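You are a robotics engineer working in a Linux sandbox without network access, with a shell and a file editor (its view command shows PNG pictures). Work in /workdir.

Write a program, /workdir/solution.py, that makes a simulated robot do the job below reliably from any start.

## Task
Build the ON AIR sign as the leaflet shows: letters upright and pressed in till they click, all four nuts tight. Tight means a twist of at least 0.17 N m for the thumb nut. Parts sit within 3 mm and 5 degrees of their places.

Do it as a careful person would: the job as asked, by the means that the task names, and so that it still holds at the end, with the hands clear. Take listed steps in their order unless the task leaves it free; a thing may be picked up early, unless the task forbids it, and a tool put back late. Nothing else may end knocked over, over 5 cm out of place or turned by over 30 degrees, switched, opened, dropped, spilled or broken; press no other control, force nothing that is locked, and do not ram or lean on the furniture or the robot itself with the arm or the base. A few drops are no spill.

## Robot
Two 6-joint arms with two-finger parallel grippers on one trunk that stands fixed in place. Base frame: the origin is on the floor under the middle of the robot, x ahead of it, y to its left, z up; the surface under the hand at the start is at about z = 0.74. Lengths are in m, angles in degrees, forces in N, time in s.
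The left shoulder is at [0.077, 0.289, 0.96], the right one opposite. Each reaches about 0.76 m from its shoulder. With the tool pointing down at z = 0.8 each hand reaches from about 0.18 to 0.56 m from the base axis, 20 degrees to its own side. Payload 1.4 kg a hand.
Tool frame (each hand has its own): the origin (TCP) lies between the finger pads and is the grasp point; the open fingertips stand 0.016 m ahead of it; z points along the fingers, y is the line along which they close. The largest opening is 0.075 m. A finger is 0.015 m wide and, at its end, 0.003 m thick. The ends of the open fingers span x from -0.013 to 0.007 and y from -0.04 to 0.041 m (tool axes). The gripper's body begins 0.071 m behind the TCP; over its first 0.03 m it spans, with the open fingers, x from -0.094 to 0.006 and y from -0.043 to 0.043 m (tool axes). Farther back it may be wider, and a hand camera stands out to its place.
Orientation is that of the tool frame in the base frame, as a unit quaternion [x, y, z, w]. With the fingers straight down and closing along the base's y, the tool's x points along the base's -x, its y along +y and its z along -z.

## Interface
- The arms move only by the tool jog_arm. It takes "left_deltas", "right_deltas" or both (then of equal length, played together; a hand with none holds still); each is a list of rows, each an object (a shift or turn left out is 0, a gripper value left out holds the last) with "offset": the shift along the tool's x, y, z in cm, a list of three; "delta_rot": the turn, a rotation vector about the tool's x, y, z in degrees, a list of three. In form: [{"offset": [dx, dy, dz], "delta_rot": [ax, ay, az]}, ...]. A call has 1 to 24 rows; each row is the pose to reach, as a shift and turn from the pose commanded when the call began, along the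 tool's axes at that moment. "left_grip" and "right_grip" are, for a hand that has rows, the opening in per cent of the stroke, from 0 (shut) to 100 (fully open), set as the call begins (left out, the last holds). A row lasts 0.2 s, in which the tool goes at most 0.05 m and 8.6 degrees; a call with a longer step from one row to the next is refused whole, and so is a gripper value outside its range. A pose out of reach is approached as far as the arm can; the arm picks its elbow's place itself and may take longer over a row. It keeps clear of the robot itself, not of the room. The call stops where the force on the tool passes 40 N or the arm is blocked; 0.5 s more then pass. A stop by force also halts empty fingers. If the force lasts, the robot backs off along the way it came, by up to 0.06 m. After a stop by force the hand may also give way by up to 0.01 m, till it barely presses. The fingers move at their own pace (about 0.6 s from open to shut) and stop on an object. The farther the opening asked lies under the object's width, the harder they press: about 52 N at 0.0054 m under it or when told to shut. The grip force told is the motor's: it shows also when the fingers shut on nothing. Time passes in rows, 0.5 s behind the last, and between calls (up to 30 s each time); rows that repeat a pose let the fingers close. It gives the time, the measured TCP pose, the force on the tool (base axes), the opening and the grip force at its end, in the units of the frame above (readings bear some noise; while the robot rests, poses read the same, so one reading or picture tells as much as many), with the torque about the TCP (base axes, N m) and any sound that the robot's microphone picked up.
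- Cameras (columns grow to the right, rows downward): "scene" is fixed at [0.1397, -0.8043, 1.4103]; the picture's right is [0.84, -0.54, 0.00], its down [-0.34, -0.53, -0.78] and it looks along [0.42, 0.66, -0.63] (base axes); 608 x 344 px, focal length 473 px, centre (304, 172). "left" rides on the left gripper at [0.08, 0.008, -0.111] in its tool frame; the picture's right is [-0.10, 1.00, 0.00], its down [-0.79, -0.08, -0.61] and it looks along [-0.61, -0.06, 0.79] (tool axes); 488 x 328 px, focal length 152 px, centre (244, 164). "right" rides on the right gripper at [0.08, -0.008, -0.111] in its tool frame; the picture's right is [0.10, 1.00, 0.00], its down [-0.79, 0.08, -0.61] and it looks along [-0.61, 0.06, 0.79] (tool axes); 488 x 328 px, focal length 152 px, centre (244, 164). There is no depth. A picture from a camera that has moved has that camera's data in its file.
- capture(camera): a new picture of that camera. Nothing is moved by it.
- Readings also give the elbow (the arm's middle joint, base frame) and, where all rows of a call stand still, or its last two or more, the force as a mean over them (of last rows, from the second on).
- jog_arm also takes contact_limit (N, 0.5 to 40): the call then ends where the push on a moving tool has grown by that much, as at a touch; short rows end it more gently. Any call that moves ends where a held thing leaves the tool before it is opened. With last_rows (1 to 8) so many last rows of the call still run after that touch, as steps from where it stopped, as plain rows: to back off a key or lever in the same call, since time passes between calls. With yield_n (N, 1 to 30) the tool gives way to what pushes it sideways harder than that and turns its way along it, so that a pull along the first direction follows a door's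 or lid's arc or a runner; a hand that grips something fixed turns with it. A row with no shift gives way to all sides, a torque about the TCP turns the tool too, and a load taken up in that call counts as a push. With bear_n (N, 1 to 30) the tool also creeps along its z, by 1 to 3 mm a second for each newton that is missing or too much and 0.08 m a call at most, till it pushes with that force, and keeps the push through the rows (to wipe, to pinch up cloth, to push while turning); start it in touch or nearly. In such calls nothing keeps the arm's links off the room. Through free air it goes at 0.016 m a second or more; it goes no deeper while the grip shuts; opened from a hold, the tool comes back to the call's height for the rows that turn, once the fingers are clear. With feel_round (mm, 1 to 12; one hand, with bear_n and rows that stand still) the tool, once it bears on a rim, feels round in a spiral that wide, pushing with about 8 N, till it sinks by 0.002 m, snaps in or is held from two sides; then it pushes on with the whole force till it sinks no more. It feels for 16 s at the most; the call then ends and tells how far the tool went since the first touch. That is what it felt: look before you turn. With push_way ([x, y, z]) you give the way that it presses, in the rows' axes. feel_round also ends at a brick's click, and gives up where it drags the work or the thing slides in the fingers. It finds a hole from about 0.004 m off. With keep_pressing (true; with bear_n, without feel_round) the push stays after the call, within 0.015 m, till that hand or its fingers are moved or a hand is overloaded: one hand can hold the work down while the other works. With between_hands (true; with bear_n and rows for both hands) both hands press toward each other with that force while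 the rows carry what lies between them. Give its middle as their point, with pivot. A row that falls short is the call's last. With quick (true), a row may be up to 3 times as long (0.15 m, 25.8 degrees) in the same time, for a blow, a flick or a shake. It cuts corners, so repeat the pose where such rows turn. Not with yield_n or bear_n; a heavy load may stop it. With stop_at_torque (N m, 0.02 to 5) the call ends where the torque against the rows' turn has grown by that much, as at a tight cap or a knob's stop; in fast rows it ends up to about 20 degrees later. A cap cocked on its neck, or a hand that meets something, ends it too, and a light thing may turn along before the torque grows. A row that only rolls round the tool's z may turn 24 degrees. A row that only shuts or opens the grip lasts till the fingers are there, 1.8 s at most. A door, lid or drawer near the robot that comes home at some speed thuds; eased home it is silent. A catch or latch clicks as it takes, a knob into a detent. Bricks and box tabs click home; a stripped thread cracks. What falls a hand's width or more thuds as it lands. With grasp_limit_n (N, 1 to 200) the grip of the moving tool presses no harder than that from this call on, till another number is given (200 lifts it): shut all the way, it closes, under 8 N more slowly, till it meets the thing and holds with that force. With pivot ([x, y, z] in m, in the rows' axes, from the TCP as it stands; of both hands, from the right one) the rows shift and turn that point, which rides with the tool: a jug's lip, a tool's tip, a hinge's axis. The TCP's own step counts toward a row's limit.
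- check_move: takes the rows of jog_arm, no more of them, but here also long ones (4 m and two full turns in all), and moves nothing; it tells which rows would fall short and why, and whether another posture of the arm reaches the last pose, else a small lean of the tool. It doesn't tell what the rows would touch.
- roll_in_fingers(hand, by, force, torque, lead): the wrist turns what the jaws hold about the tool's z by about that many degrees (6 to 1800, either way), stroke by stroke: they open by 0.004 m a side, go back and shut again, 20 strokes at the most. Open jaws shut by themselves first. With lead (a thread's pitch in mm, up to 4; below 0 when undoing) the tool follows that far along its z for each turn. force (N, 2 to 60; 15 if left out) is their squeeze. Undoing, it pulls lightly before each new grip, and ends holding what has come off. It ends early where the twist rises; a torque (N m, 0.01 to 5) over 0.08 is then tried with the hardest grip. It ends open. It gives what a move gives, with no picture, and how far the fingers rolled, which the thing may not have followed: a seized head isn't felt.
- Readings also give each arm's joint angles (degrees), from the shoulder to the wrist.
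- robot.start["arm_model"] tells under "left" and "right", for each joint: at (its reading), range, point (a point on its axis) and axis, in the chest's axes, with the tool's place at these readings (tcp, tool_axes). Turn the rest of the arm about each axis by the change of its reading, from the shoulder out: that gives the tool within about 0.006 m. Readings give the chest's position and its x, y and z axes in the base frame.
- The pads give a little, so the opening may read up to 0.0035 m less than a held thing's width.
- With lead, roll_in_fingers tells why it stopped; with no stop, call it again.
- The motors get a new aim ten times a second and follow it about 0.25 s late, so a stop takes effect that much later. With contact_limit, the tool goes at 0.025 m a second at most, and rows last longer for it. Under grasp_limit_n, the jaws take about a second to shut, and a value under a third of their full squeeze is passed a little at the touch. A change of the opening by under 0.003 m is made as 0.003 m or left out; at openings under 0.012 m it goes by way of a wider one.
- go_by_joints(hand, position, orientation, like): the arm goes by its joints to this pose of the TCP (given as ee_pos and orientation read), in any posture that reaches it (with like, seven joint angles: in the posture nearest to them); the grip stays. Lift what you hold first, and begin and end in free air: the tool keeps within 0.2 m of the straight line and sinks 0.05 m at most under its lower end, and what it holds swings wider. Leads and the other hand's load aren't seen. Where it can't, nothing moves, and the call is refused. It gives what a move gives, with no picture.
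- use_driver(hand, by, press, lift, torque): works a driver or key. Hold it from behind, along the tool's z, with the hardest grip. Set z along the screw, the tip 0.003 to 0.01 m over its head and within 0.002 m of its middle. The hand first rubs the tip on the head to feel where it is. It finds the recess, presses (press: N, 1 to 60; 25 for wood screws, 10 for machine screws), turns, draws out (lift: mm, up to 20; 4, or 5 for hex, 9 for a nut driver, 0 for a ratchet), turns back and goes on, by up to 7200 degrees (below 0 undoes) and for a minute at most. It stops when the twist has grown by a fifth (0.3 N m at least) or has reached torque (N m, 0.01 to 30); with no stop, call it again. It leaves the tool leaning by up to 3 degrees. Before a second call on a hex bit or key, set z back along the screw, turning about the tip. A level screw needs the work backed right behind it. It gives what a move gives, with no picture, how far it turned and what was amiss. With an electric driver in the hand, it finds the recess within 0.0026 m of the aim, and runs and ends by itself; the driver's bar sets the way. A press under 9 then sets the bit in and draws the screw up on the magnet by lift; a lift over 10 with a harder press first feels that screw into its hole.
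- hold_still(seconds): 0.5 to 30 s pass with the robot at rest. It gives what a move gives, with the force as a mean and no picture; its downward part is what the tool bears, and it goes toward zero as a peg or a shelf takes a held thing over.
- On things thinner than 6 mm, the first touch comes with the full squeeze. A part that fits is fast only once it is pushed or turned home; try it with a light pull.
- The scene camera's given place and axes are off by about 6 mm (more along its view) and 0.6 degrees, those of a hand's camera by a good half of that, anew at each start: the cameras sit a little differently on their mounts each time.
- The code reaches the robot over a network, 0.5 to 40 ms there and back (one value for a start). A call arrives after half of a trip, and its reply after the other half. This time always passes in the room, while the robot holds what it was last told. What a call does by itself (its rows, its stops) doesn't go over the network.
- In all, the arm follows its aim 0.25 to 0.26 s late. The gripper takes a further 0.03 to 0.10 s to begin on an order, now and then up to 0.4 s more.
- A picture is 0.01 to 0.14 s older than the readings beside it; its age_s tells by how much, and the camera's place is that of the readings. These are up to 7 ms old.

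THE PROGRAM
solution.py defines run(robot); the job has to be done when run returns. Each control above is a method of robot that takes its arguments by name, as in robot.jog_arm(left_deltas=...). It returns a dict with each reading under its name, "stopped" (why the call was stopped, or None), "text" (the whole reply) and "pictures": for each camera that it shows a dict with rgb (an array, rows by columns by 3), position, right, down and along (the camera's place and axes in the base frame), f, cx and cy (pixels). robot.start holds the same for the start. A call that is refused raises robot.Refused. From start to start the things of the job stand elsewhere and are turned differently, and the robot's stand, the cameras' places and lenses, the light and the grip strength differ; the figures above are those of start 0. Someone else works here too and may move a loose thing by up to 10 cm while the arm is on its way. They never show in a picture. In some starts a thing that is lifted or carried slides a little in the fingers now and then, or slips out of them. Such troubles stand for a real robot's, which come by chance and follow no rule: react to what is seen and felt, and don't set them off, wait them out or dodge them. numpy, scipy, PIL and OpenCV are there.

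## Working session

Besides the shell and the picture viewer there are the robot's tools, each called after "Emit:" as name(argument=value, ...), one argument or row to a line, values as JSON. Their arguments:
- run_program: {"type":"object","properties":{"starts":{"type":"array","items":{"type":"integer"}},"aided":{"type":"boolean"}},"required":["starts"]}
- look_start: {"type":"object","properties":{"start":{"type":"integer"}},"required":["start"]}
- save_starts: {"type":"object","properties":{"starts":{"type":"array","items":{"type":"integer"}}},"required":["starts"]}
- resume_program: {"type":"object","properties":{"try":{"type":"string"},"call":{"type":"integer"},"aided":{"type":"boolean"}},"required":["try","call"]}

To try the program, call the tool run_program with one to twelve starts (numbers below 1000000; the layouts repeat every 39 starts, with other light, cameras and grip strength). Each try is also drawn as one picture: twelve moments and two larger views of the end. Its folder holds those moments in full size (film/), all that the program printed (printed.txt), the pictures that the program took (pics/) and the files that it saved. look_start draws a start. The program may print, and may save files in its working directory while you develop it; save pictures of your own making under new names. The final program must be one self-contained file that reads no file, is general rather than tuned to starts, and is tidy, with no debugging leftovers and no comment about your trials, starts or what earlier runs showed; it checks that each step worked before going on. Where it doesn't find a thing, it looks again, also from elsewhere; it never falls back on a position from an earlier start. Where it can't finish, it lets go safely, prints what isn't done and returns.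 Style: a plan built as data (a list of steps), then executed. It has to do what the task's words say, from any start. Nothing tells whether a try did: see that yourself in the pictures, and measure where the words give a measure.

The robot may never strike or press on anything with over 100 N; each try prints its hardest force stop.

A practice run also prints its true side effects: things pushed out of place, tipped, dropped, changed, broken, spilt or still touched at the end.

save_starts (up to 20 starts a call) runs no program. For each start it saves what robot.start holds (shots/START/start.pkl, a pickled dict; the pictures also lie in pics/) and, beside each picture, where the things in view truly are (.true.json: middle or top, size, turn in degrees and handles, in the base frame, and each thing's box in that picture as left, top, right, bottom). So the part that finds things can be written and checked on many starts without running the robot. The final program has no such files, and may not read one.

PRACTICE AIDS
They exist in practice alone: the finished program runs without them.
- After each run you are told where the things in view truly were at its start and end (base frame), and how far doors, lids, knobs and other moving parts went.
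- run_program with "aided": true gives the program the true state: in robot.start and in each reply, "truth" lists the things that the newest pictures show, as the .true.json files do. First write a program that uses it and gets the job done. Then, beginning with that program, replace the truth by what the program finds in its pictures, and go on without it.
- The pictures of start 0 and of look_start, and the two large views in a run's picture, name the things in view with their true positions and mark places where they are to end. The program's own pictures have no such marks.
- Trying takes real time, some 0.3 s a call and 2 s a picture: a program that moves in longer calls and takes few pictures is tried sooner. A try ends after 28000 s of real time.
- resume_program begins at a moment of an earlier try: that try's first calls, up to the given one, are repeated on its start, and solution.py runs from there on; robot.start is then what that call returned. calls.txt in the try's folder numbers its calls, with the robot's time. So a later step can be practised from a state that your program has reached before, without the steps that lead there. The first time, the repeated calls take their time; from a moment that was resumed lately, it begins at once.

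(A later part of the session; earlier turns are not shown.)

```bash
cd /workdir && cat src/f_hands.py | head -330
```

```text
# ---------------------------------------------------------------------------------------------
# Looking round, travelling, picking up and putting down
# ---------------------------------------------------------------------------------------------

# Where the left tool goes to look round, as x, y, z, yaw and outward tilt. The first is its place of rest.
LOOKOUTS = [(0.28, 0.42, 0.93, 0, 0), (0.46, 0.44, 0.92, 30, 10), (0.58, 0.32, 0.92, -10, 30),
            (0.52, 0.10, 0.93, -20, 20), (0.40, 0.10, 0.92, -90, 0), (0.36, 0.08, 0.93, 0, 5)]
PICK_ROOM, RELEASE_ROOM = 0.018, 0.005
HOVER = 0.04
SETTING_PITCH = 17
GRIP_FORCE, DRAG_FORCE = 35, 2.5
PECKS = 24


def lookout_pose(arm, x, y, z, yaw, tilt):
    return shift(x, arm.side * y, z) @ turn(Z, arm.side * yaw) @ turn(Y, -tilt) @ DOWN


def lookout(arm, *place):
    return arm.joints_for(lookout_pose(arm, *place))


@dataclass(eq=False)
class Load:
    """A part in the fingers. Its pose in the tool frame is `pose` as last seen, and `felt` as told by touch.
    `laying` holds the angles at which the cover is to be let down."""
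    kind: str
    pose: np.ndarray
    width: float
    felt: np.ndarray = None
    laying: tuple = ()


class Search:
    """Where a seat may lie from where it is seen, along the tool's x and y, given the pecks that missed it."""
    SPOTS = np.mgrid[-0.0048:0.005:0.0004, -0.0036:0.004:0.0004].reshape(2, -1).T
    CATCHES = np.exp(-0.5 * (norm(SPOTS[:, None] - SPOTS) / 0.0008) ** 2)

    def __init__(self):
        self.chances = (1 + norm(self.SPOTS / (0.002, 0.0012)) ** 2) ** -2.5
        self.drift = np.zeros(2)

    @property
    def aim(self):
        """The likeliest spot, less what the arm tends to land off its aim."""
        return self.SPOTS[np.argmax(self.CATCHES @ self.chances)] - self.drift

    def missed(self, landing):
        self.drift = self.drift + 0.35 * np.clip(landing - self.aim - self.drift, -0.002, 0.002)
        self.chances = self.chances * (1 - 0.75 * special.ndtr((0.0009 - norm(self.SPOTS - landing)) / 0.0003))


class Hands:
    def __init__(self, robot):
        self.robot = robot
        self.arms = [Arm(robot, name) for name in SIDES]
        self.bench = Bench(self.arms)
        self.mishaps = []

    def other(self, arm):
        return self.arms[1 - self.arms.index(arm)]

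    @property
    def clicked(self):
        """Whether the letter now being fitted has been heard to click home."""
        return len(self.bench.letters) < len(POCKETS) and any(arm.heard_click for arm in self.arms)

    def lookouts(self, arm):
        """The postures from which an arm looks round, slightly different ones after each mishap."""
        random = np.random.default_rng(len(self.mishaps))
        for place in LOOKOUTS:
            joints = lookout(arm, *(place + random.uniform(-1, 1, 5) * (0.04, 0.05, 0, 25, 5)))
            fit = self.mishaps and strain(joints) < 3 and (self.bench.leaflet is None or self.gaps(arm, joints[None], STROKE)[0] > 0.018)
            yield joints if fit else lookout(arm, *place)

    def survey(self):
        """Looks round with both hands, calibrates the arms on the case and finds everything."""
        bench, views = self.bench, {}
        for arm in self.arms:
            arm.follow([lookout(arm, *LOOKOUTS[0])], opening=STROKE)
        for arm in self.arms:
            views[arm] = []
            for joints in self.lookouts(arm):
                arm.follow([joints])
                views[arm].append(arm.picture())
            arm.learn_mount(views[arm])
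            fits = [(find_case(arm.aim_view(view), 1), view) for view in views[arm][3:]]
            if not any(fit for fit, _ in fits):
                raise Setback("the case is not to be seen")
            fit, first = max((pair for pair in fits if pair[0]), key=lambda pair: pair[0].agreed.sum())
            if bench.case is None:
                bench.calibration.loosen_case(0, 0, fit.pose)
            bench.calibration.update(arm, first, fit)
            bench.case = bench.calibration.case
            for view in views[arm][::-1]:
                if view is not first:
                    bench.see_case(arm, arm.aim_view(view))
            case = bench.case @ turn(Z, 180 * (bench.case[1, 0] * arm.side < 0))
            for reach, yaw, tilt in ((0.04, -60, 10), (0.12, 50, 10), (0.08, 0, 5)):
                x, y, _ = carry(case, (reach, 0, 0))
                for back in np.arange(0, 0.2, 0.02):
                    joints = lookout(arm, x + 0.02 - back, y * arm.side, 0.885, yaw, tilt + 100 * back)
                    if strain(joints) < 3:
                        arm.follow([joints])
                        views[arm].append(arm.picture())
                        bench.see_case(arm, views[arm][-1])
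                        break
            arm.follow([lookout(arm, *LOOKOUTS[0])])
        views = [arm.aim_view(view) for arm in self.arms for view in views[arm]]
        if not bench.see_stand(views):
            raise Setback("the cover is not to be seen")
        bench.leaflet = find_leaflet(views, bench.stand[0, 3])
        bench.see_table(views)
        for view in views:
            bench.see_parts(view)
        for kind in RINGS:
            bench.decoys[kind] = [(spot, score / 2) for spot, score in bench.ring_spots(views, kind)[1]]
        bench.surveyed = True

    def look_round(self):
        """Looks at the case, the stand and the parts afresh."""
        views = []
        for arm in self.arms:
            for joints in self.lookouts(arm):
                self.travel(arm, joints)
                views.append((arm, *self.look(arm)))
            self.rest(arm)
        self.bench.see_studs([(view, case) for _, view, case in views])
        views = [arm.aim_view(view) for arm, view, _ in views]
        if self.bench.cover is None:
            self.bench.cover_in_stand |= self.bench.see_stand(views)
        self.bench.loose = [part for part in self.bench.loose if not part.doubtful]
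        for view in views:
            self.bench.see_parts(view)
        self.bench.see_stray_tiles(views)
        for kind in set(self.bench.missing) & set(RINGS):
            self.bench.see_stray_ring(views, kind)

    def withdraw(self):
        """Sets down what the hands still hold, and takes them to rest, the upper one first."""
        for arm in sorted(self.arms, key=lambda arm: -arm.tool[2, 3]):
            if arm.load and not arm.holds_load():
                self.bench.missing[arm.load.kind].append(arm.tool[:2, 3])
                arm.load = None
            if arm.clamping and not arm.load:
                arm.grip(arm.opening + PICK_ROOM)
            if arm.load and self.clicked:
                self.release(arm)
            arm.rise(min(0.04, TABLE + 0.11 - arm.tool[2, 3]))
            if arm.load and arm.load.kind != "cover":
                self.set_aside(arm)
            if not arm.load:
                self.rest(arm)

    def recover(self):
        """Notes where the hands were when something went wrong, frees them and looks round."""
        self.mishaps += [(arm, arm.tool) for arm in self.arms]
        if self.bench.leaflet is not None:
            self.withdraw()
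            if not any(arm.load for arm in self.arms):
                self.look_round()

    def finish(self):
        """Frees the hands for good: what cannot be set aside is lowered until it is borne, and let go."""
        try:
            self.withdraw()
        finally:
            for arm in [arm for arm in self.arms if arm.load]:
                path = arm.line(shift(z=TABLE - carry(arm.tool @ arm.load.pose, shape_of(arm.load.kind))[:, 2].min()) @ arm.tool)
                arm.follow([arm.joints, *path[joint_room(path) > 0]], contact_limit=8)
                self.release(arm, STROKE)
                self.rest(arm)

    def inspect(self, part, views):
        """Measures a stray part anew, above all in the first of some views."""
        if part.kind in RINGS:
            pose, unexplained = see_tumbled(views, part.kind, part.middle, self.bench.level_at, part.pose[:3, Z] * (not part.doubtful))
        else:
            pose, unexplained = fit_tile(views[0], part.kind, part.pose, spread(0.008, 8), views[0].gripper, (3, 2, 1.2, 0.6, 0, 0, 0)), 0
        part.pose = part.pose if pose is None else pose
        if pose is None or unexplained > 0.7 or self.bench.at_stud(part.middle):
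            self.bench.loose.remove(part)
            raise Setback(f"the fallen {part.kind} is not where it was")

    def salvage_costs(self, part):
        """The holds on a stray part, and for each arm the cost of taking it so and turning it toward upright."""
        holds, settings = holds_on_stray(part.kind, part.pose), turn(Y, -np.array(PITCHES)) @ DOWN
        rests = [unrest(part.kind, settings @ inverse(hold.pose)).min() + abs(hold.pitch) / 10 for hold in holds]
        return holds, np.array([self.hold_costs(arm, part.pose[None], holds, PICK_ROOM, part)[:, 0] + rests for arm in self.arms])

    def salvage_way(self, part, arms):
        holds, costs = self.salvage_costs(part)
        costs[[arm not in arms for arm in self.arms]] = np.inf
        return self.cheapest(costs, holds, f"the fallen {part.kind} cannot be taken")

    def stands(self, part, view):
        """Whether a stray part stands on the table after all, and a view shows it just as it shows the others."""
        if part.pose[2, 3] > TABLE + 0.004 or lean_of(part.pose) > 6:
            return False
        pose = shift(*part.pose[:2, 3], TABLE) @ turn(Z, yaw_of(part.pose))
        if part.kind in POCKETS or any(flat_gap(pose, seen) < 0.006 for _, seen in find_rings(view, part.kind, view.gripper, [pose])):
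            part.pose, part.astray, part.doubtful = pose, False, False
        return not part.astray

    def salvage(self, part):
        """Looks closely at a stray part and, unless it stands on the table after all, takes it and sets it aside."""
        self.bench.missing.setdefault(part.kind, [])
        self.bench.decoys[part.kind].append((part.middle, 0.4))
        views = [self.look(self.watch(carry(part.pose, shape_of(part.kind)), self.arms))[0]]
        self.inspect(part, views)
        if self.stands(part, views[0]):
            self.bench.decoys[part.kind].pop()
            return
        if np.isinf(self.salvage_costs(part)[1]).all():
            make_room(self, lambda: self.salvage_costs(part)[1].min())
        arm, hold = self.salvage_way(part, self.arms)
        self.travel(arm, self.hover(arm, part.pose @ hold.pose), hold.width + PICK_ROOM)
        views.insert(0, self.look(arm)[0])
        self.inspect(part, views)
        hold = self.salvage_way(part, [arm])[1]
        self.travel(arm, self.hover(arm, part.pose @ hold.pose), hold.width + PICK_ROOM)
        if part.kind in RINGS:
            self.seize(arm, part, part.pose, hold, views[0], -0.007)
        else:
            descent = Descent(arm, part.pose @ hold.pose)
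            descent.alight((0.004, 0.004), 0.008)
            self.take(descent, part, part.pose, hold)
        self.set_aside(arm)

    def cheapest(self, costs, choices, failure):
        """The arm and the choice with the least cost, of a row of costs for each arm."""
        if not np.isfinite(np.min(costs)):
            raise Setback(failure)
        side, index = np.unravel_index(np.argmin(costs), np.shape(costs))
        return self.arms[side], choices[index]

    def set_aside(self, arm):
        """Puts the held part down on a free spot near by, as upright as the hand can. If that is not upright,
        the spot lets the hand take it again from either side and turn it on."""
        load, spots = arm.load, self.bench.bare[self.bench.room_at(self.bench.bare) > 0.045]
        spots = spots[np.argsort(norm(spots - arm.tool[:2, 3]))]
        places = (np.array([shift(*spot, TABLE) for spot in np.vstack([spots[:15], spots[15:400:8]])])[:, None] @ twins_of("nut")).reshape(-1, 4, 4)
        settings = {hold.pitch: hold.pose for hold in holds_of(load.kind)[:len(PITCHES)]}
        rests = {pitch: unrest(load.kind, pose @ load.pose) + abs(pitch) / 10 for pitch, pose in settings.items()}

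        def costs_at(pitch):
            return self.costs(arm, places @ settings[pitch], load.width + PICK_ROOM, None, (0.001, 0.005, 8))

        for pitch in sorted((pitch for pitch in PITCHES if np.isfinite(rests[pitch])), key=rests.get):
            costs = costs_at(pitch)
            effort = costs + 10 * norm(places[:, :2, 3] - arm.tool[:2, 3]) + np.abs(arm.joints_for(places @ settings[pitch]) - arm.joints).max(axis=1) / 90
            if tumble_of(load.kind, settings[pitch] @ load.pose) > 45:
                effort += np.minimum(costs_at(min(PITCHES)) + costs_at(max(PITCHES)), 10)
            if costs.min() < 5:
                return self.put_down(arm, places[np.argmin(np.where(costs < 5, effort, np.inf))] @ settings[pitch])
        raise Setback(f"there is no room to put the {load.kind} down")

    def gaps(self, arm, joints, opening, but=None):
        """The clearance of an empty hand at some postures, once the other arm has gone to rest."""
        other = self.other(arm)
        return clearance(arm, joints, opening, self.bench.obstacles(but), other, lookout(other, *LOOKOUTS[0]))

    def gaps_now(self, arm, joints):
        """The clearance at some postures with both hands as they are."""
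        other = self.other(arm)
        points = arm.load and carry(arm.load.pose, surface_points(shape_of(arm.load.kind)))
        held = [(other.tool @ other.load.pose, shape_of(other.load.kind))] if other.load else []
        return clearance(arm, joints, arm.opening, self.bench.obstacles() + held, other, other.joints, points)

    def travel(self, arm, goal, opening=None):
        """Takes an arm to a posture by a clear way. The other one goes to rest first, unless it holds something."""
        if not self.other(arm).load:
            self.rest(self.other(arm))
        if opening is not None and opening < arm.opening - 0.002:
            arm.grip(opening)
        self.go(arm, goal)
        if opening is not None and opening > arm.opening + 0.002:
            arm.grip(opening)

    def go(self, arm, goal):
        path = route(arm, goal, lambda joints: self.gaps_now(arm, joints))
        if path is None:
            raise Setback("no clear way")
        if not arm.follow(path):
            raise Setback(f"the arm was stopped on its way: {arm.reply['stopped']}")

    def rest(self, arm):
        goal = lookout(arm, *LOOKOUTS[0])
        if np.abs(arm.joints - goal).max() > 5:
            self.go(arm, goal)

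    def viewpoint(self, arm, points):
        """The posture from which an arm's camera shows most of some points, and how well (0 if not at all)."""
        x, y = points[:, :2].mean(axis=0)
        places = itertools.product(x + np.array([-0.12, -0.06, 0, 0.06]), y * arm.side + np.array([-0.05, 0.03, 0.11, 0.19, 0.27]),
                                   (0.86, 0.9, 0.94), range(-90, 91, 30), (0, 15, 30))
        joints = arm.joints_for(np.array([lookout_pose(arm, *place) for place in places]))
        joints = joints[strain(joints) < 2]
        if not len(joints):
            return None, 0.0
        cameras = arm.true_pose(joints) @ arm.mount
        local = carry(inverse(cameras), points)
        across, down = np.moveaxis(local[..., :2] / np.maximum(local[..., 2:], 1e-3), -1, 0)
        shown = (np.abs(across) < 1.4) & (down > -0.95) & (down < np.where(np.abs(across) > 0.75, 0.35, -0.2))
        quality = shown * np.minimum((place_of(cameras)[:, None] - points)[..., 2] / norm(local) ** 2, 6) / 6
        quality /= 1 + self.mishaps_at(arm, arm.true_pose(joints)[:, None], 0.07)
        balls, radii, _ = arm_balls(self.other(arm), self.other(arm).joints[None], self.other(arm).opening)
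        best = None, 0.0
        for index in np.argsort(-quality.mean(axis=1)):
            if quality[index].mean() <= best[1]:
                break
            rays = points - place_of(cameras[index])
            offsets = balls[0, radii > 0.004] - place_of(cameras[index])
            shares = np.clip(offsets @ rays.T / norm(rays) ** 2, 0, 1)
            free = (norm(offsets[:, None] - shares[..., None] * rays) > radii[radii > 0.004, None] + 0.005).all(axis=0)
            if (quality[index] * free).mean() > best[1] and self.gaps_now(arm, joints[index, None])[0] > 0.018:
                best = joints[index], (quality[index] * free).mean()
        return best

    def watch(self, points, arms):
        """Sends that one of these arms to look at some points which will see them best, and returns it."""
        (joints, quality), arm = max(((self.viewpoint(arm, points), arm) for arm in arms), key=lambda pair: pair[0][1])
        if not quality:
            raise Setback("there is no place to look from")
        self.go(arm, joints)
        return arm

    def costs(self, arm, tools, opening, but, tightness):
```

```bash
cd /workdir && cat src/f_hands.py | tail -n +331
```

```text
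        """How awkward tool poses are, how tight, and how like those at which something has gone wrong.
        `tightness` gives the least gap, an ample gap, and the cost of having only the least."""
        joints, (least, ample, penalty) = arm.joints_for(tools), tightness
        costs = strain(joints)
        reached = np.isfinite(costs)
        if reached.any():
            gaps = self.gaps(arm, joints[reached], opening, but)
            costs[reached] += np.where(gaps > least, penalty * (ample - gaps).clip(0) / (ample - least), np.inf)
        return costs + 3 * self.mishaps_at(arm, tools, 0.025)

    def mishaps_at(self, arm, tools, reach):
        """How often something has gone wrong with an arm at about each of some tool poses."""
        return sum(1 * (norm(tools[..., :2, 3] - tool[:2, 3]) < reach) * (norm(tools[..., :3, 1] - tool[:3, 1]) < 0.4)
                   for owner, tool in self.mishaps if owner is arm)

    def press_costs(self, arm, tools, but=None):
        return self.costs(arm, tools, 0, but, (0.003, 0.012, 3.6))

    def hold_costs(self, arm, poses, holds, room, but):
        """The cost of taking each hold on a part in each of some poses."""
        tools = poses[None] @ np.array([hold.pose for hold in holds])[:, None]
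        costs, widths = 0.5 * np.minimum(strain(arm.joints_for(shift(z=0.03) @ tools)), 6), np.array([hold.width for hold in holds])
        for width in set(widths):
            costs[widths == width] += self.costs(arm, tools[widths == width], width + room, but, (0.001, 0.005, 8))
        return costs

    def grasp_costs(self, arm, pose, kind, holds, room, but=None):
        """For each hold, the cost of taking it on a part at a pose, and the part's best twin pose for it."""
        twins = pose @ twins_of(kind)
        costs = self.hold_costs(arm, twins, holds, room, but)
        return costs.min(axis=1), twins[costs.argmin(axis=1)]

    def twin_for(self, arm, part, hold):
        """That twin of a part's pose on which an arm best takes a hold."""
        cost, twin = self.grasp_costs(arm, part.pose, part.kind, [hold], PICK_ROOM, part)
        if not np.isfinite(cost[0]):
            raise Setback(f"the {part.kind} cannot be taken so")
        return twin[0]

    def hover(self, arm, tool, height=HOVER):
        joints = arm.joints_near(tool)
        if joint_room(joints) < -OVERREACH:
            raise Setback("a place is out of reach")
        return arm.way_up(joints, tool[2, 3] + height)[-1]

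    def look(self, arm):
        """Takes a picture, measures the held part and the case in it, and returns it with the case's pose."""
        view = arm.picture()
        if arm.load and arm.load.kind != "cover":
            self.gauge(arm, view)
        case = self.bench.see_case(arm, view, self.hiding(arm, view))
        return view, self.bench.case if case is None else case

    @staticmethod
    def hiding(arm, view):
        return [carry(view.tool @ arm.load.pose, shape_of(arm.load.kind))] if arm.load else []

    def gauge(self, arm, view):
        """Measures where the held part sits in the fingers."""
        load = arm.load
        if not arm.holds_load():
            raise Setback(f"the {load.kind} is not in the fingers")
        start, closing = view.tool @ load.felt, np.abs(load.felt[1, :3]) > 0.7
        sigma = np.where(closing, 0.0005, (0.003, 0.003, 0.0003))
        if load.kind in RINGS:
            faces_camera = carry(inverse(start), place_of(view.camera))[Z] > 0.03
            painting = fit_ring(view, load.kind, start, sigma, view.gripper, -0.001) if faces_camera else None
            pose = painting and painting.pose
        else:
            pose = fit_tile(view, load.kind, start, spread(sigma, 0.7), np.zeros_like(view.gripper))
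        if pose is not None:
            load.pose = inverse(view.tool) @ pose

    def find(self, arm, part, tool_for, opening):
        """Hovers over a part until a picture shows it where it was thought to be; returns that picture."""
        for _ in range(4):
            self.travel(arm, self.hover(arm, tool_for()), opening)
            before, sightings = part.pose, part.sightings
            view = self.look(arm)[0]
            self.bench.see_parts(view, forget=False)
            if part.sightings == sightings:
                view = self.look(self.watch(carry(part.pose, shape_of(part.kind)), [arm]))[0]
                self.bench.see_parts(view)
                if part.sightings <= 1:
                    break
                self.travel(arm, self.hover(arm, tool_for()))
            if flat_gap(before, part.pose) < 0.008:
                return view
        raise Setback(f"the {part.kind} is not where it was")

    def pick(self, arm, part, hold):
        """Takes a loose part up from the table."""
        view = self.find(arm, part, lambda: self.twin_for(arm, part, hold) @ hold.pose, hold.width + PICK_ROOM)
        twins = part.pose @ twins_of(part.kind)
        if part.kind in RINGS:
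            twins = shift(*place_of(part.pose)) @ turn(Z, [yaw_of(arm.tool @ inverse(hold.pose))])
        self.seize(arm, part, twins[np.argmax(twins[:, :2, 0] @ (arm.tool @ inverse(hold.pose))[:2, 0])], hold, view)

    def seize(self, arm, part, pose, hold, view, deepest=-1.0):
        """Feels for the ground beside a part, corrects the pose that a view gave it by that, and takes it."""
        descent = Descent(arm, shift(z=-hold.lift) @ pose @ hold.pose)
        rise = descent.touch(0.004, deepest)
        if rise > 0.008:
            raise Setback(f"a finger came down on something beside the {part.kind}")
        sight = carry(pose, (0, 0, shape_of(part.kind)[-1, 2])) - place_of(view.camera)
        self.take(descent, part, shift(*(sight * rise * (rise > deepest) / sight[2])) @ pose, hold)

    def take(self, descent, part, pose, hold):
        """Comes down on a part that is known to have a pose, and shuts the fingers on it."""
        arm, descent.goal = descent.arm, pose @ hold.pose
        if not descent.alight((0.0025, 0.0012)):
            raise Setback("the arm does not come to its place")
        arm.grip(0, GRIP_FORCE)
        self.bench.loose.remove(part)
        felt = frame(inverse(hold.pose)[:3, :3], place_of(inverse(arm.tool) @ pose) * (1, 0, 1))
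        arm.load = Load(part.kind, felt, hold.width, felt)
        self.look(arm)

    def release(self, arm, room=RELEASE_ROOM):
        """Opens the fingers and lifts them clear."""
        arm.grip(arm.load.width + room)
        arm.load = None
        arm.rise(0.03)

    def put_down(self, arm, tool):
        """Sets the held part on the table, with the tool at about a pose."""
        self.travel(arm, self.hover(arm, tool, 0.02))
        self.look(arm)
        Descent(arm, tool).touch(0.005)
        part = Part(arm.load.kind, arm.tool @ arm.load.pose, sightings=2)
        arm.glide(arm.tool)
        part.astray = tumble_of(part.kind, part.pose) > 45
        if not part.astray:
            part.pose = shift(*part.middle[:2], TABLE) @ turn(Z, yaw_of(part.pose))
        self.bench.loose.append(part)
        self.release(arm, PICK_ROOM)

    def lower(self, arm, seat, lip):
        """Feels the lip above a seat with the held part set askew, then pecks until the part has gone past it.
        Returns the descent whose goal is on the lip."""
        load = arm.load

        def goal_for(case, offset):
            return case @ shift(z=lip) @ seat @ offset @ inverse(load.pose)

        def levelled(height):
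            """The lip's height as felt, unless that is so far off that the part must sit otherwise in the fingers."""
            if abs(height) < 0.0025:
                return height
            load.felt = inverse(arm.tool) @ shift(z=-height) @ arm.tool @ load.felt
            return 0.0

        askew = shift(y=0.005) if load.kind in RINGS else turn(Z, 9)
        self.travel(arm, self.hover(arm, goal_for(self.bench.case, askew), 0.018))
        descent = Descent(arm, goal_for(self.look(arm)[1], askew), carry(load.pose, shape_of(load.kind)[::2] * 0.5))
        level, past = descent.touch(0.002, -0.008), -min(0.55 * lip, 0.006)
        if level < -0.008:
            return descent
        search, level = Search(), levelled(level)
        for _ in range(PECKS):
            descent.go(0.012)
            goal, axes = goal_for(self.look(arm)[1], shift()), arm.tool[:2, :2]
            descent.goal = shift(*(axes @ search.aim), level) @ goal
            height = descent.touch(0.0015, past)
            if height < past or self.clicked:
                return descent
            if height > 0.0025 and load.kind in RINGS:
                level = levelled(level + height)
            search.missed((carry(arm.tool, descent.points) - carry(goal, descent.points)).mean(axis=0)[:2] @ axes)
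        raise Setback(f"the {load.kind} does not go onto its place")

    def direct_ways(self, part, place, holds):
        """The cheapest way for each arm to take a part to a place, as (cost, arm, hold, the place's twin)."""
        ways = []
        for arm in self.arms:
            costs, twins = self.grasp_costs(arm, place, part.kind, holds, RELEASE_ROOM, part)
            outward = (place_of(place) - foot_of(arm.side))[:2]
            beyond = shift(*(0.008 * outward / norm(outward))) @ twins @ np.array([hold.pose for hold in holds])
            costs = costs + [abs(hold.pitch) / 10 for hold in holds] + 10 * np.isinf(strain(arm.joints_for(beyond)))
            useful = np.flatnonzero(np.isfinite(costs))
            if len(useful):
                costs = costs[useful] + self.grasp_costs(arm, part.pose, part.kind, [holds[i] for i in useful], PICK_ROOM, part)[0]
                best = useful[costs.argmin()]
                ways.append((costs.min(), arm, holds[best], twins[best]))
        return min(ways, key=lambda way: way[0], default=(np.inf, None, None, None))

    def relay_way(self, part, place, holds):
        """The cheapest way to take a part to a free spot from which an arm can take it on to a place."""
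        spots = self.bench.bare[self.bench.room_at(self.bench.bare, part) > 0.045]
        giver, taker = (min(self.arms, key=lambda arm: norm((place_of(pose) - foot_of(arm.side))[:2])) for pose in (part.pose, place))
        reaches = np.array([norm(spots - foot_of(arm.side)[:2]) for arm in (giver, taker)])
        effort = (30 * (reaches - 0.43).clip(0) + 30 * (0.25 - reaches).clip(0)).sum(axis=0) + norm(spots - part.pose[:2, 3]) + norm(spots - place[:2, 3])
        ways = []
        for _ in range(6):
            spot = spots[effort.argmin()]
            effort = effort + 100 * (norm(spots - spot) < 0.05)
            for yaw in (0,) if part.kind in RINGS else range(0, 360, 45):
                pose = shift(*spot, TABLE) @ turn(Z, yaw)
                cost, *way = self.direct_ways(part, pose, holds_of(part.kind))
                if np.isfinite(cost):
                    before, part.pose = part.pose, pose
                    ways.append((cost + min(self.direct_ways(part, place, holds)[0], 50), *way))
                    part.pose = before
            if any(way[0] < 8 for way in ways):
                break
        return min(ways, key=lambda way: way[0], default=(np.inf, None, None, None))

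    def drags(self, arm, part):
        """Some ways for an arm to move a part with its shut fingertips: their cost, the tool's pose from the
        part's foot, and the part's shift."""
        foot, gap = place_of(part.pose), SWEEP_GAP * (part.kind in RINGS)
        for tools, efforts in drag_poses(part.kind, foot_of(arm.side) - foot):
            costs = self.press_costs(arm, shift(*foot) @ tools, part) + efforts
            usable = np.argsort(costs)[:min(np.isfinite(costs).sum(), 120)]
            for index in usable[::len(usable) // (40 if part.kind in RINGS else 15) + 1]:
                headings = tools[index, None, :3, X] if part.kind in RINGS else circle(1, 0, 16)
                shifts = headings[:, None] * np.arange(0, 0.23, 0.015)[:, None]
                room = self.bench.room_at((foot + shifts)[..., :2], part) - radius_of(part.kind)
                free = np.logical_and.accumulate(room >= min(room[0, 0], 0.006), axis=1)
                along_way, tips = np.full(free.shape, np.inf), foot + shifts + gap * headings[:, None]
                along_way[free] = self.press_costs(arm, np.array([shift(*tip) for tip in tips[free]]) @ tools[index], part)
                along_way = np.maximum.accumulate(along_way, axis=1) + costs[index] + 30 * norm(shifts)
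                useful = np.isfinite(along_way) & (norm(shifts) > 0.02)
                yield from ((cost, tools[index], by) for cost, by in zip(along_way[useful], shifts[useful]))

    def drag_way(self, part):
        """How to move a part toward a spot where it can be pinched, if possible even should it stop a little short:
        the cost, then the arm, the tool's pose and the shift. The cost is high if no such spot is reached, and
        infinite if the part cannot be moved."""
        def pinched_after(arm, by):
            return any(self.grasp_costs(each, shift(*by) @ part.pose, part.kind, holds_of(part.kind), PICK_ROOM + 0.012, part)[0].min() < 3
                       for each in (self.arms if part.kind in RINGS else [arm]))

        ways, barely = {}, []
        for way in sorted(((cost, arm, *rest) for arm in self.arms for cost, *rest in self.drags(arm, part)), key=lambda way: way[0]):
            ways.setdefault(tuple(way[3].round(3)), way)
        for cost, arm, tool, by in ways.values():
            if barely and cost > barely[0][0] + 5:
                break
            if pinched_after(arm, by):
                if pinched_after(arm, by * (1 - 0.01 / norm(by))):
                    return cost, arm, tool, by
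                barely.append((cost, arm, tool, by))
        if barely:
            return barely[0]
        feet = np.array([foot_of(arm.side) for arm in self.arms])
        cost, *way = min(ways.values(), key=lambda way: norm(place_of(part.pose) + way[3] - feet).min(), default=[np.inf])
        return cost + 20, *way

    def drag(self, part, arm, tool, by):
        """Draws a tile along under the shut fingertips, or sweeps a ring along with their flat side."""
        self.find(arm, part, lambda: shift(*place_of(part.pose)) @ tool, 0.0)
        aim, heading = shift(*place_of(part.pose)) @ tool, by / norm(by)
        Descent(arm, aim).touch(0.003)
        lift, gap, force = (carry(tool, SHUT_TIPS)[:, Z].min(), SWEEP_GAP, 0) if part.kind in RINGS else (0, 0, DRAG_FORCE)
        start, push = shift(z=lift) @ arm.tool, arm.give_under(np.array([0, 0, -force]), place_of(part.pose))
        end = shift(*(by + gap * heading)[:2], start[Z, 3] - aim[Z, 3]) @ aim
        path = np.array([arm.joints] + [arm.joints_near(pose) for pose in between(start, end, 1 + int(norm(by) / 0.012))])
        path = path[np.logical_and.accumulate(joint_room(path) > 0)]
        arm.send(path[1:] + np.sign(np.diff(path, axis=0)) * LAG + push, pace=0.2)
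        arm.send([arm.joints])
        part.pose, part.sharpness = shift(*heading * (place_of(arm.tool - aim) @ heading - gap)) @ part.pose, 0.0
        arm.rise(HOVER)
        self.bench.see_parts(self.look(arm)[0])

    def reach_cost(self, part):
        """The cost of getting hold of a part, be it after a drag. A sleeve is apt to topple in one."""
        cost = min(self.grasp_costs(arm, part.pose, part.kind, holds_of(part.kind), PICK_ROOM, part)[0].min() for arm in self.arms)
        return cost if np.isfinite(cost) else self.drag_way(part)[0] + (30 if part.kind == "sleeve" else 10)

    def bring_near(self, part):
        """Frees a part that cannot be pinched where it lies, by shifting the cover or by dragging the part."""
        cost, *way = self.drag_way(part)
        if (cost > 20 or part.kind == "sleeve") and make_room(self, lambda: self.reach_cost(part)):
            return
        if not way:
            raise Setback(f"no {part.kind} can be reached")
        self.drag(part, *way)

    def sure_parts(self, kind):
        """The loose parts of a kind that have been seen twice, after a second look if there are none."""
        while True:
            parts = [part for part in self.bench.loose if part.kind == kind]
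            if not parts:
                self.bench.missing.setdefault(kind, [])
                raise Setback(f"no {kind} is to be seen")
            if any(part.sightings > 1 for part in parts):
                return [part for part in parts if part.sightings > 1]
            part = max(parts, key=lambda part: part.sharpness)
            self.bench.see_parts(self.look(self.watch(carry(part.pose, shape_of(kind)), self.arms))[0])
            self.bench.loose = [other for other in self.bench.loose if other is not part or part.sightings > 1]

    def fetch(self, kind, seat):
        """Picks a part of a kind up so that it can go onto a seat. Returns the arm and the seat's twin for it."""
        holds = [hold for hold in holds_of(kind) if abs(hold.pitch) <= SETTING_PITCH]
        for _ in range(10):
            place = self.bench.case @ seat
            parts = sorted(self.sure_parts(kind), key=lambda part: (not part.astray, flat_gap(part.pose, place)))
            if parts[0].astray:
                self.salvage(parts[0])
                continue
            (cost, arm, hold, twin), part = min(((self.direct_ways(part, place, holds), part) for part in parts), key=lambda pair: pair[0][0])
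            for other in parts if cost > 7 else ():
                relay_cost, *relay = self.relay_way(other, place, holds)
                if relay_cost + 3 < cost:
                    self.pick(relay[0], other, relay[1])
                    self.put_down(relay[0], relay[2] @ inverse(relay[0].load.pose))
                    break
            else:
                if not np.isfinite(cost):
                    self.bring_near(part)
                    continue
                twin = inverse(self.bench.case) @ twin
                self.pick(arm, part, hold)
                return arm, twin
        raise Setback(f"the {kind} cannot be brought to its place")
```

```bash
cd /workdir && cat dev.py xc.py xr.py xs.py && cat x2.py && cat u10.py && grep -n -i "cover\|hole" runs/079_start134/log.txt | tail -30
```

```text
import pickle,time,os,sys,traceback
np.set_printoptions(precision=2,suppress=True,linewidth=220)
LOG=open('log.txt','w');os.makedirs('ck',exist_ok=True)
def say(*a):
    print(*a,file=LOG,flush=True)
class Spy:
    """counts calls, logs replies"""
    def __init__(s,robot): s.r=robot;s.n=0;s.shots=0;s.hands=None;s.start=robot.start;s.Refused=robot.Refused;s.truth=robot.start.get('truth')
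    def __getattr__(s,k):
        if k.startswith('__') or k=='r': raise AttributeError(k)
        f=getattr(s.r,k)
        def g(**kw):
            r=f(**kw);s.n+=1
            if r.get('truth'): s.truth=r['truth']
            t=r['text']
            if k!='capture':
                h=kw.get('hand') or ('left' if 'left_deltas' in kw else 'right')
                o={a:b for a,b in kw.items() if 'deltas' not in a and a not in('hand','push_way')}
                head=' | '.join(l for l in t.split('\n') if not l.startswith(('time_s','left_','right_','chest ','stops so far','left joints allow','right joints allow')))
                say(f'  #{s.n} {r["time_s"]:.1f} {k[:4]} {h[0]} n={len(kw.get(h+"_deltas",[]))}',o or '',1000*np.array(r[h+'_ee_pos']),'F',r.get(h+'_mean force',r[h+'_wrist_force']),'w',r[h+'_gripper_width'],'T',r[h+'_ft_torque'][2],head[:400])
            else:
                s.shots+=1;say(f'  #{s.n} capture {s.shots}')
                if s.hands: s.hands.truth=s.truth;s.hands.cam=kw['camera'];s.hands.meta={k:v for k,v in r['pictures'][kw['camera']].items() if k!='rgb'};save(s.hands,s.shots,True)
            return r
        return g
def save(h,tag,quiet=False):
    r=h.robot;h.robot=None
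    for a in h.arms: a.robot=None
    class P(pickle.Pickler):
        def persistent_id(s,o): return o.__name__ if isinstance(o,type) and globals().get(o.__name__) is o and o.__module__==Hands.__module__ else None
    with open(f'ck/{tag}.pkl','wb') as f: P(f).dump((r.n,h))
    if not quiet: say('CHECKPOINT',tag,r.n)
    h.robot=r
    for a in h.arms: a.robot=r
def restore(robot,path):
    import pickle as pk
    class U(pk.Unpickler):
        def persistent_load(s,n): return globals()[n]
    n,h=U(open(path,'rb')).load();robot.n=n;h.robot=robot
    for a in h.arms: a.robot=robot
    robot.hands=h
    return h
def mm(T): 
    s=as_step(T);return np.r_[1000*s[:3],s[3:]]
NAMES=dict(zip('ONAIR',['red','orange','yellow','green','blue']))|{'sleeve':'spacer','nut':'thumb','case':'sign case','cover':'clear cover'}
def true(robot,kind): return [(t['centre'],t['yaw'],t['tilt'],t['foot_top_z']) for t in robot.truth or [] if t['name'].startswith(NAMES[kind])]
def traced(cls,name,show):
    f=getattr(cls,name)
    def g(*a,**k):
        t=time.time();r=f(*a,**k)
        try: say(name.upper(),show(r,*a),'(%.1fs)'%(time.time()-t))
        except Exception as e: say(name,'show failed',repr(e))
        return r
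    setattr(cls,name,g)
def _way(r,h,part,*a): return (part.kind,place_of(part.pose)[:2],round(float(r[0]),1))+((r[1].name,r[2].pitch,r[2].width,place_of(r[3])[:2]) if r[1] else ())
traced(Hands,'relay_way',_way)
def _look(r,h,arm):
    o=[] if r[1] is h.bench.case else ['case',mm(inverse(h.bench.case)@r[1])[[0,1,2,5]]]
    if arm.load:
        T=arm.tool@arm.load.pose;o+=['held',arm.load.kind,1000*place_of(arm.load.pose),'in case',mm(inverse(r[1])@T)[:3],'lean %.1f'%lean_of(T)]
        tr=true(h.robot,arm.load.kind);tc=true(h.robot,'case')
        if tr and tc:
            C=shift(*tc[0][0][:2],TABLE)@turn(Z,yaw_of(r[1]));t=min(tr,key=lambda t:norm(np.array(t[0])-place_of(T)))
            o+=['true',1000*carry(inverse(C),[*t[0][:2],t[3][0]]),t[2]]
    return ' '.join(map(str,o))
traced(Hands,'look',_look)
traced(Hands,'pick',lambda r,h,arm,part,hold:(arm.name,part.kind,hold.pitch,hold.width,mm(hold.pose@arm.load.pose)))
def _touch(r,d,*a):
    arm=d.arm;m=inverse(d.goal)@arm.tool;e=1000*(carry(arm.tool,d.points)-carry(d.goal,d.points)).mean(0)
    return '%s %s h %.1f toolxy %s yaw %.1f rock %.1f elbow %.0f'%(arm.name,arm.load and arm.load.kind,1000*r,e[:2]@arm.tool[:2,:2],as_step(m)[5],d.rock,arm.joints[2])
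traced(Descent,'touch',_touch)
traced(Descent,'alight',lambda r,d,tol,height=0.0:(r,1000*d.arm.miss(d.pose(height,d.rock),d.points)))
traced(Hands,'lower',lambda r,h,arm,seat,lip:mm(inverse(h.bench.case@seat)@arm.tool@arm.load.pose))
traced(Hands,'drag_way',lambda r,h,part:(part.kind,place_of(part.pose)[:2])+((round(r[0],1),r[1].name,'tilt %.0f'%(180-lean_of(r[2])),1000*r[3][:2]) if len(r)>1 else ()))
traced(Hands,'take',lambda r,h,d,part,pose,hold:(d.arm.name,part.kind,hold.pitch,1000*place_of(pose),'lean %.0f'%lean_of(pose)))
traced(Bench,'see_stray_ring',lambda r,b,*a:[(p.kind,1000*p.middle,'lean %.0f'%lean_of(p.pose),p.sightings) for p in b.loose if p.astray])
traced(Hands,'inspect',lambda r,h,p,v:(p.kind,1000*p.middle,'lean %.0f'%lean_of(p.pose),[(t[0],t[2]) for t in true(h.robot,p.kind) if norm(t[0]-p.middle)<.04]))
traced(Hands,'salvage_way',lambda r,h,p,a:(r[0].name,r[1].pitch,r[1].width))
traced(Hands,'put_down',lambda r,h,a,t:(1000*h.bench.loose[-1].middle,'lean %.0f'%lean_of(h.bench.loose[-1].pose),'tool lean %.0f'%(180-lean_of(t))))
traced(Descent,'sink',lambda r,d,hs,e:(hs,round(1000*r,1),d.arm.force[2]))
def ctrue(robot):
    c=true(robot,'case');t=true(robot,'cover');st=[(x['centre'],x['yaw'],x['tilt']) for x in robot.truth or [] if x['name']=='cover stand']
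    return ('TRUE cover',t[0] if t else '','case',c[0][:2] if c else '', st)
_sc=see_cover
def see_cover(hands,arm,expected):
    r=_sc(hands,arm,expected);say('COVER',arm.name,mm(r),'holes z',1000*(carry(r,HOLES)[:,2]-COVER_SEAT),*ctrue(hands.robot));return r
_tw=taking_way
def taking_way(hands):
    r=_tw(hands);say('COVERWAY',r[0].name,mm(r[1]),r[2]);return r
T0=time.time();_co=carry_out
def carry_out(hands,step):
    i=PLAN.index(step);say('=====STEP',i,step.title,'cpu %.0f'%time.process_time(),'real %.0f'%(time.time()-T0),'sim',max(a.reply['time_s'] for a in hands.arms));hands.step=i;save(hands,f's{i}')
    try: return _co(hands,step)
    except Exception: say(traceback.format_exc());raise
_sbi=Setback.__init__
def _sb(self,*a): _sbi(self,*a);say('SETBACK',*a,'<',' '.join(f.name for f in traceback.extract_stack()[-6:-1]))
Setback.__init__=_sb
_rec=Hands.recover
def _recover(h): save(h,f'r{h.robot.n}');_rec(h);say('RECOVERED',[(p.kind,np.round(1000*place_of(p.pose)[:2]).astype(int).tolist(),p.sightings) for p in h.bench.loose])
Hands.recover=_recover
_ts=turn_stroke
def turn_stroke(arm,tools,twists,by_feel):
    n=len(twists);r=_ts(arm,tools,twists,by_feel);say('STROKE',len(tools),r,twists[n:],'miss',1000*arm.miss(tools[r]));return r
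_run=run
_H=Hands.__init__
def _init(h,robot): _H(h,robot);robot.hands=h
Hands.__init__=_init
def run(robot): _run(Spy(robot))
def go_on(robot,path,step=None,fix=None,until=99,recover=False):
    robot=Spy(robot);h=restore(robot,'/workdir/runs/'+path+'.pkl')
    upgrade(h)
    if fix: fix(h)
    if recover: h.recover()
    for s in PLAN[h.step if step is None else step:until]:
        if not carry_out(h,s): print('FAILED',s.title);break
    h.withdraw()
def upgrade(h):
    b=h.bench.__dict__
    if 'slid' not in b: b.update(slid=np.zeros(3),moved=np.zeros(3),decoys=collections.defaultdict(list),missing=collections.defaultdict(list),surveyed=True)
    for a in h.arms: a.__dict__.setdefault('clamping',False)
_mr=make_room
def make_room(h,t):
    r=_mr(h,t);say('MAKE_ROOM',r,'slid',1000*h.bench.slid,'moved',1000*h.bench.moved,'stand',mm(h.bench.stand),*ctrue(h.robot));return r
_tn=tighten_nut
def tighten_nut(hands,nut,free_turn):
    a,t=turning_way(hands,nut);say('TURNING',a.name,len(t),'pitch %.0f'%(180-lean_of(t[0])))
    if lean_of(t[0])<178: _tn(hands,nut,free_turn)
def lay_cover(hands, arm):
    bench, watcher = hands.bench, hands.other(arm)

    def way():
        hold, (tilt, steeper) = inverse(arm.load.pose), arm.load.laying
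        bite = max(COVER_BITE, carry(hold, FINGER_FACE)[:, 1].max() - COVER[0, 1])
        return leaning_cover(bench.case, tilt) @ hold, letting_down(bench.case, hold, tilt, steeper, bite)

    hands.travel(arm, arm.joints_for(shift(z=0.022) @ way()[0]))
    hands.watch(carry(arm.tool @ arm.load.pose, COVER_RIM), [watcher])
    for height, tolerance in ((0.012, 0.004), (0.005, 0.0015)):
        cover = see_cover(hands, watcher, inverse(bench.case) @ arm.tool @ arm.load.pose)
        arm.load.pose = inverse(arm.tool) @ bench.case @ cover
        leaning, (flat, sunk, out) = way()
        Descent(arm, shift(z=height) @ leaning, carry(arm.load.pose, HOLES)).alight((tolerance, 0.003))
    def show(t):
        watcher.picture();print(t,arm.joints.round(),'w',arm.opening,arm.reply[arm.name+'_grip_force'],'F',arm.force,[(x[0],x[1],x[2]) for k in ('cover','case') for x in true(hands.robot,k)])
    arm.glide(shift(z=-0.002) @ leaning);show('lean')
    arm.grip(0,10);show('eased')
    tilt=arm.load.laying[0];edge=np.array([0,COVER[0,1],COVER[0,2]])
    for t in (tilt-5,tilt-10,tilt-15,tilt-20):
        by=carry(leaning_cover(bench.case,t),edge)-carry(leaning_cover(bench.case,tilt),edge)
        arm.glide(shift(*by)@shift(z=-0.002)@leaning,trust=0.0);show(t)
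    arm.grip(STROKE);show('open')
    raise KeyError
def run(robot):
    try: go_on(robot,'079_start102/ck/s10',until=11)
    except KeyError: pass
import glob,re,numpy as np
rows=[]
for f in sorted(glob.glob('runs/0[67]*/log.txt')):
    L=open(f).read()
    m=re.search(r'COVERWAY (\w+) \[([^\]]*)\] (\d+)',L)
    if not m: continue
    L=L[m.end():];s=int(f.split('start')[1].split('/')[0])
    i=L.find("_grip': 100.0}")
    cs=lambda t:[(np.array(a.split(),float),np.array(b.split(),float)) for a,b in re.findall(r'COVER \w+ \[([^\]]*)\] holes z \[([^\]]*)\]',t)]
    a,b=cs(L[:i]),cs(L[i:])
    if not a: continue
    z=np.sort(a[-1][1]);tilt=np.degrees(np.arcsin((z[2:].mean()-z[:2].mean())/72))
    rows.append((round(tilt),s%39,f.split('/')[1],m.group(1),float(m.group(2).split()[0]),b[0][0][[0,1,5]].round(0).tolist() if b else None,b[0][1].round().tolist() if b else None,len(b)))
for r in sorted(rows,key=lambda r:r[:2])[::-1]:
    if r[0]>=18: print(*r)
print(len(rows))
38:RECOVERED []
906:=====STEP 10 lay the cover over the studs cpu 85 real 1104 sim 900.0
908:COVERWAY left [  0.   -46.34   0.   -89.    15.69 -15.69] 8
921:COVER right [ -5.11  -8.69  87.7  -26.8    1.09   1.01] holes z [30.88 63.32 23.63 56.07] TRUE cover  case  []
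928:COVER right [  0.47   2.43  83.48 -24.38   0.49  -0.04] holes z [25.66 55.37 23.04 52.75] TRUE cover  case  []
943:COVER left [ 1.83  5.75 59.74 -0.02  0.35  1.12] holes z [16.22 16.24 14.23 14.25] TRUE cover  case  []
951:COVER left [ 1.23  5.62 60.04 -0.33  0.2   1.01] holes z [15.91 16.32 14.76 15.17] TRUE cover  case  []
954:COVER left [ 1.68  5.7  59.74 -0.28  0.27  1.05] holes z [15.84 16.2  14.29 14.64] TRUE cover  case  []
957:COVER left [ 1.06  5.05 60.21 -0.29  0.11  0.78] holes z [15.86 16.22 15.2  15.56] TRUE cover  case  []
960:COVER left [ 1.8   4.41 59.   -0.23  0.19  0.45] holes z [14.89 15.18 13.83 14.12] TRUE cover  case  []
963:COVER left [-0.36  3.28 58.53 -0.3  -0.75 -0.21] holes z [11.73 12.1  15.95 16.33] TRUE cover  case  []
966:COVER left [ 0.19 -0.37 42.14 -0.98 -0.55 -0.2 ] holes z [-4.54 -3.31 -1.42 -0.18] TRUE cover  case  []
970:COVER left [ 4.09  0.93 37.91  0.61 -0.63 -0.19] holes z [-8.   -8.77 -4.41 -5.18] TRUE cover  case  []
```

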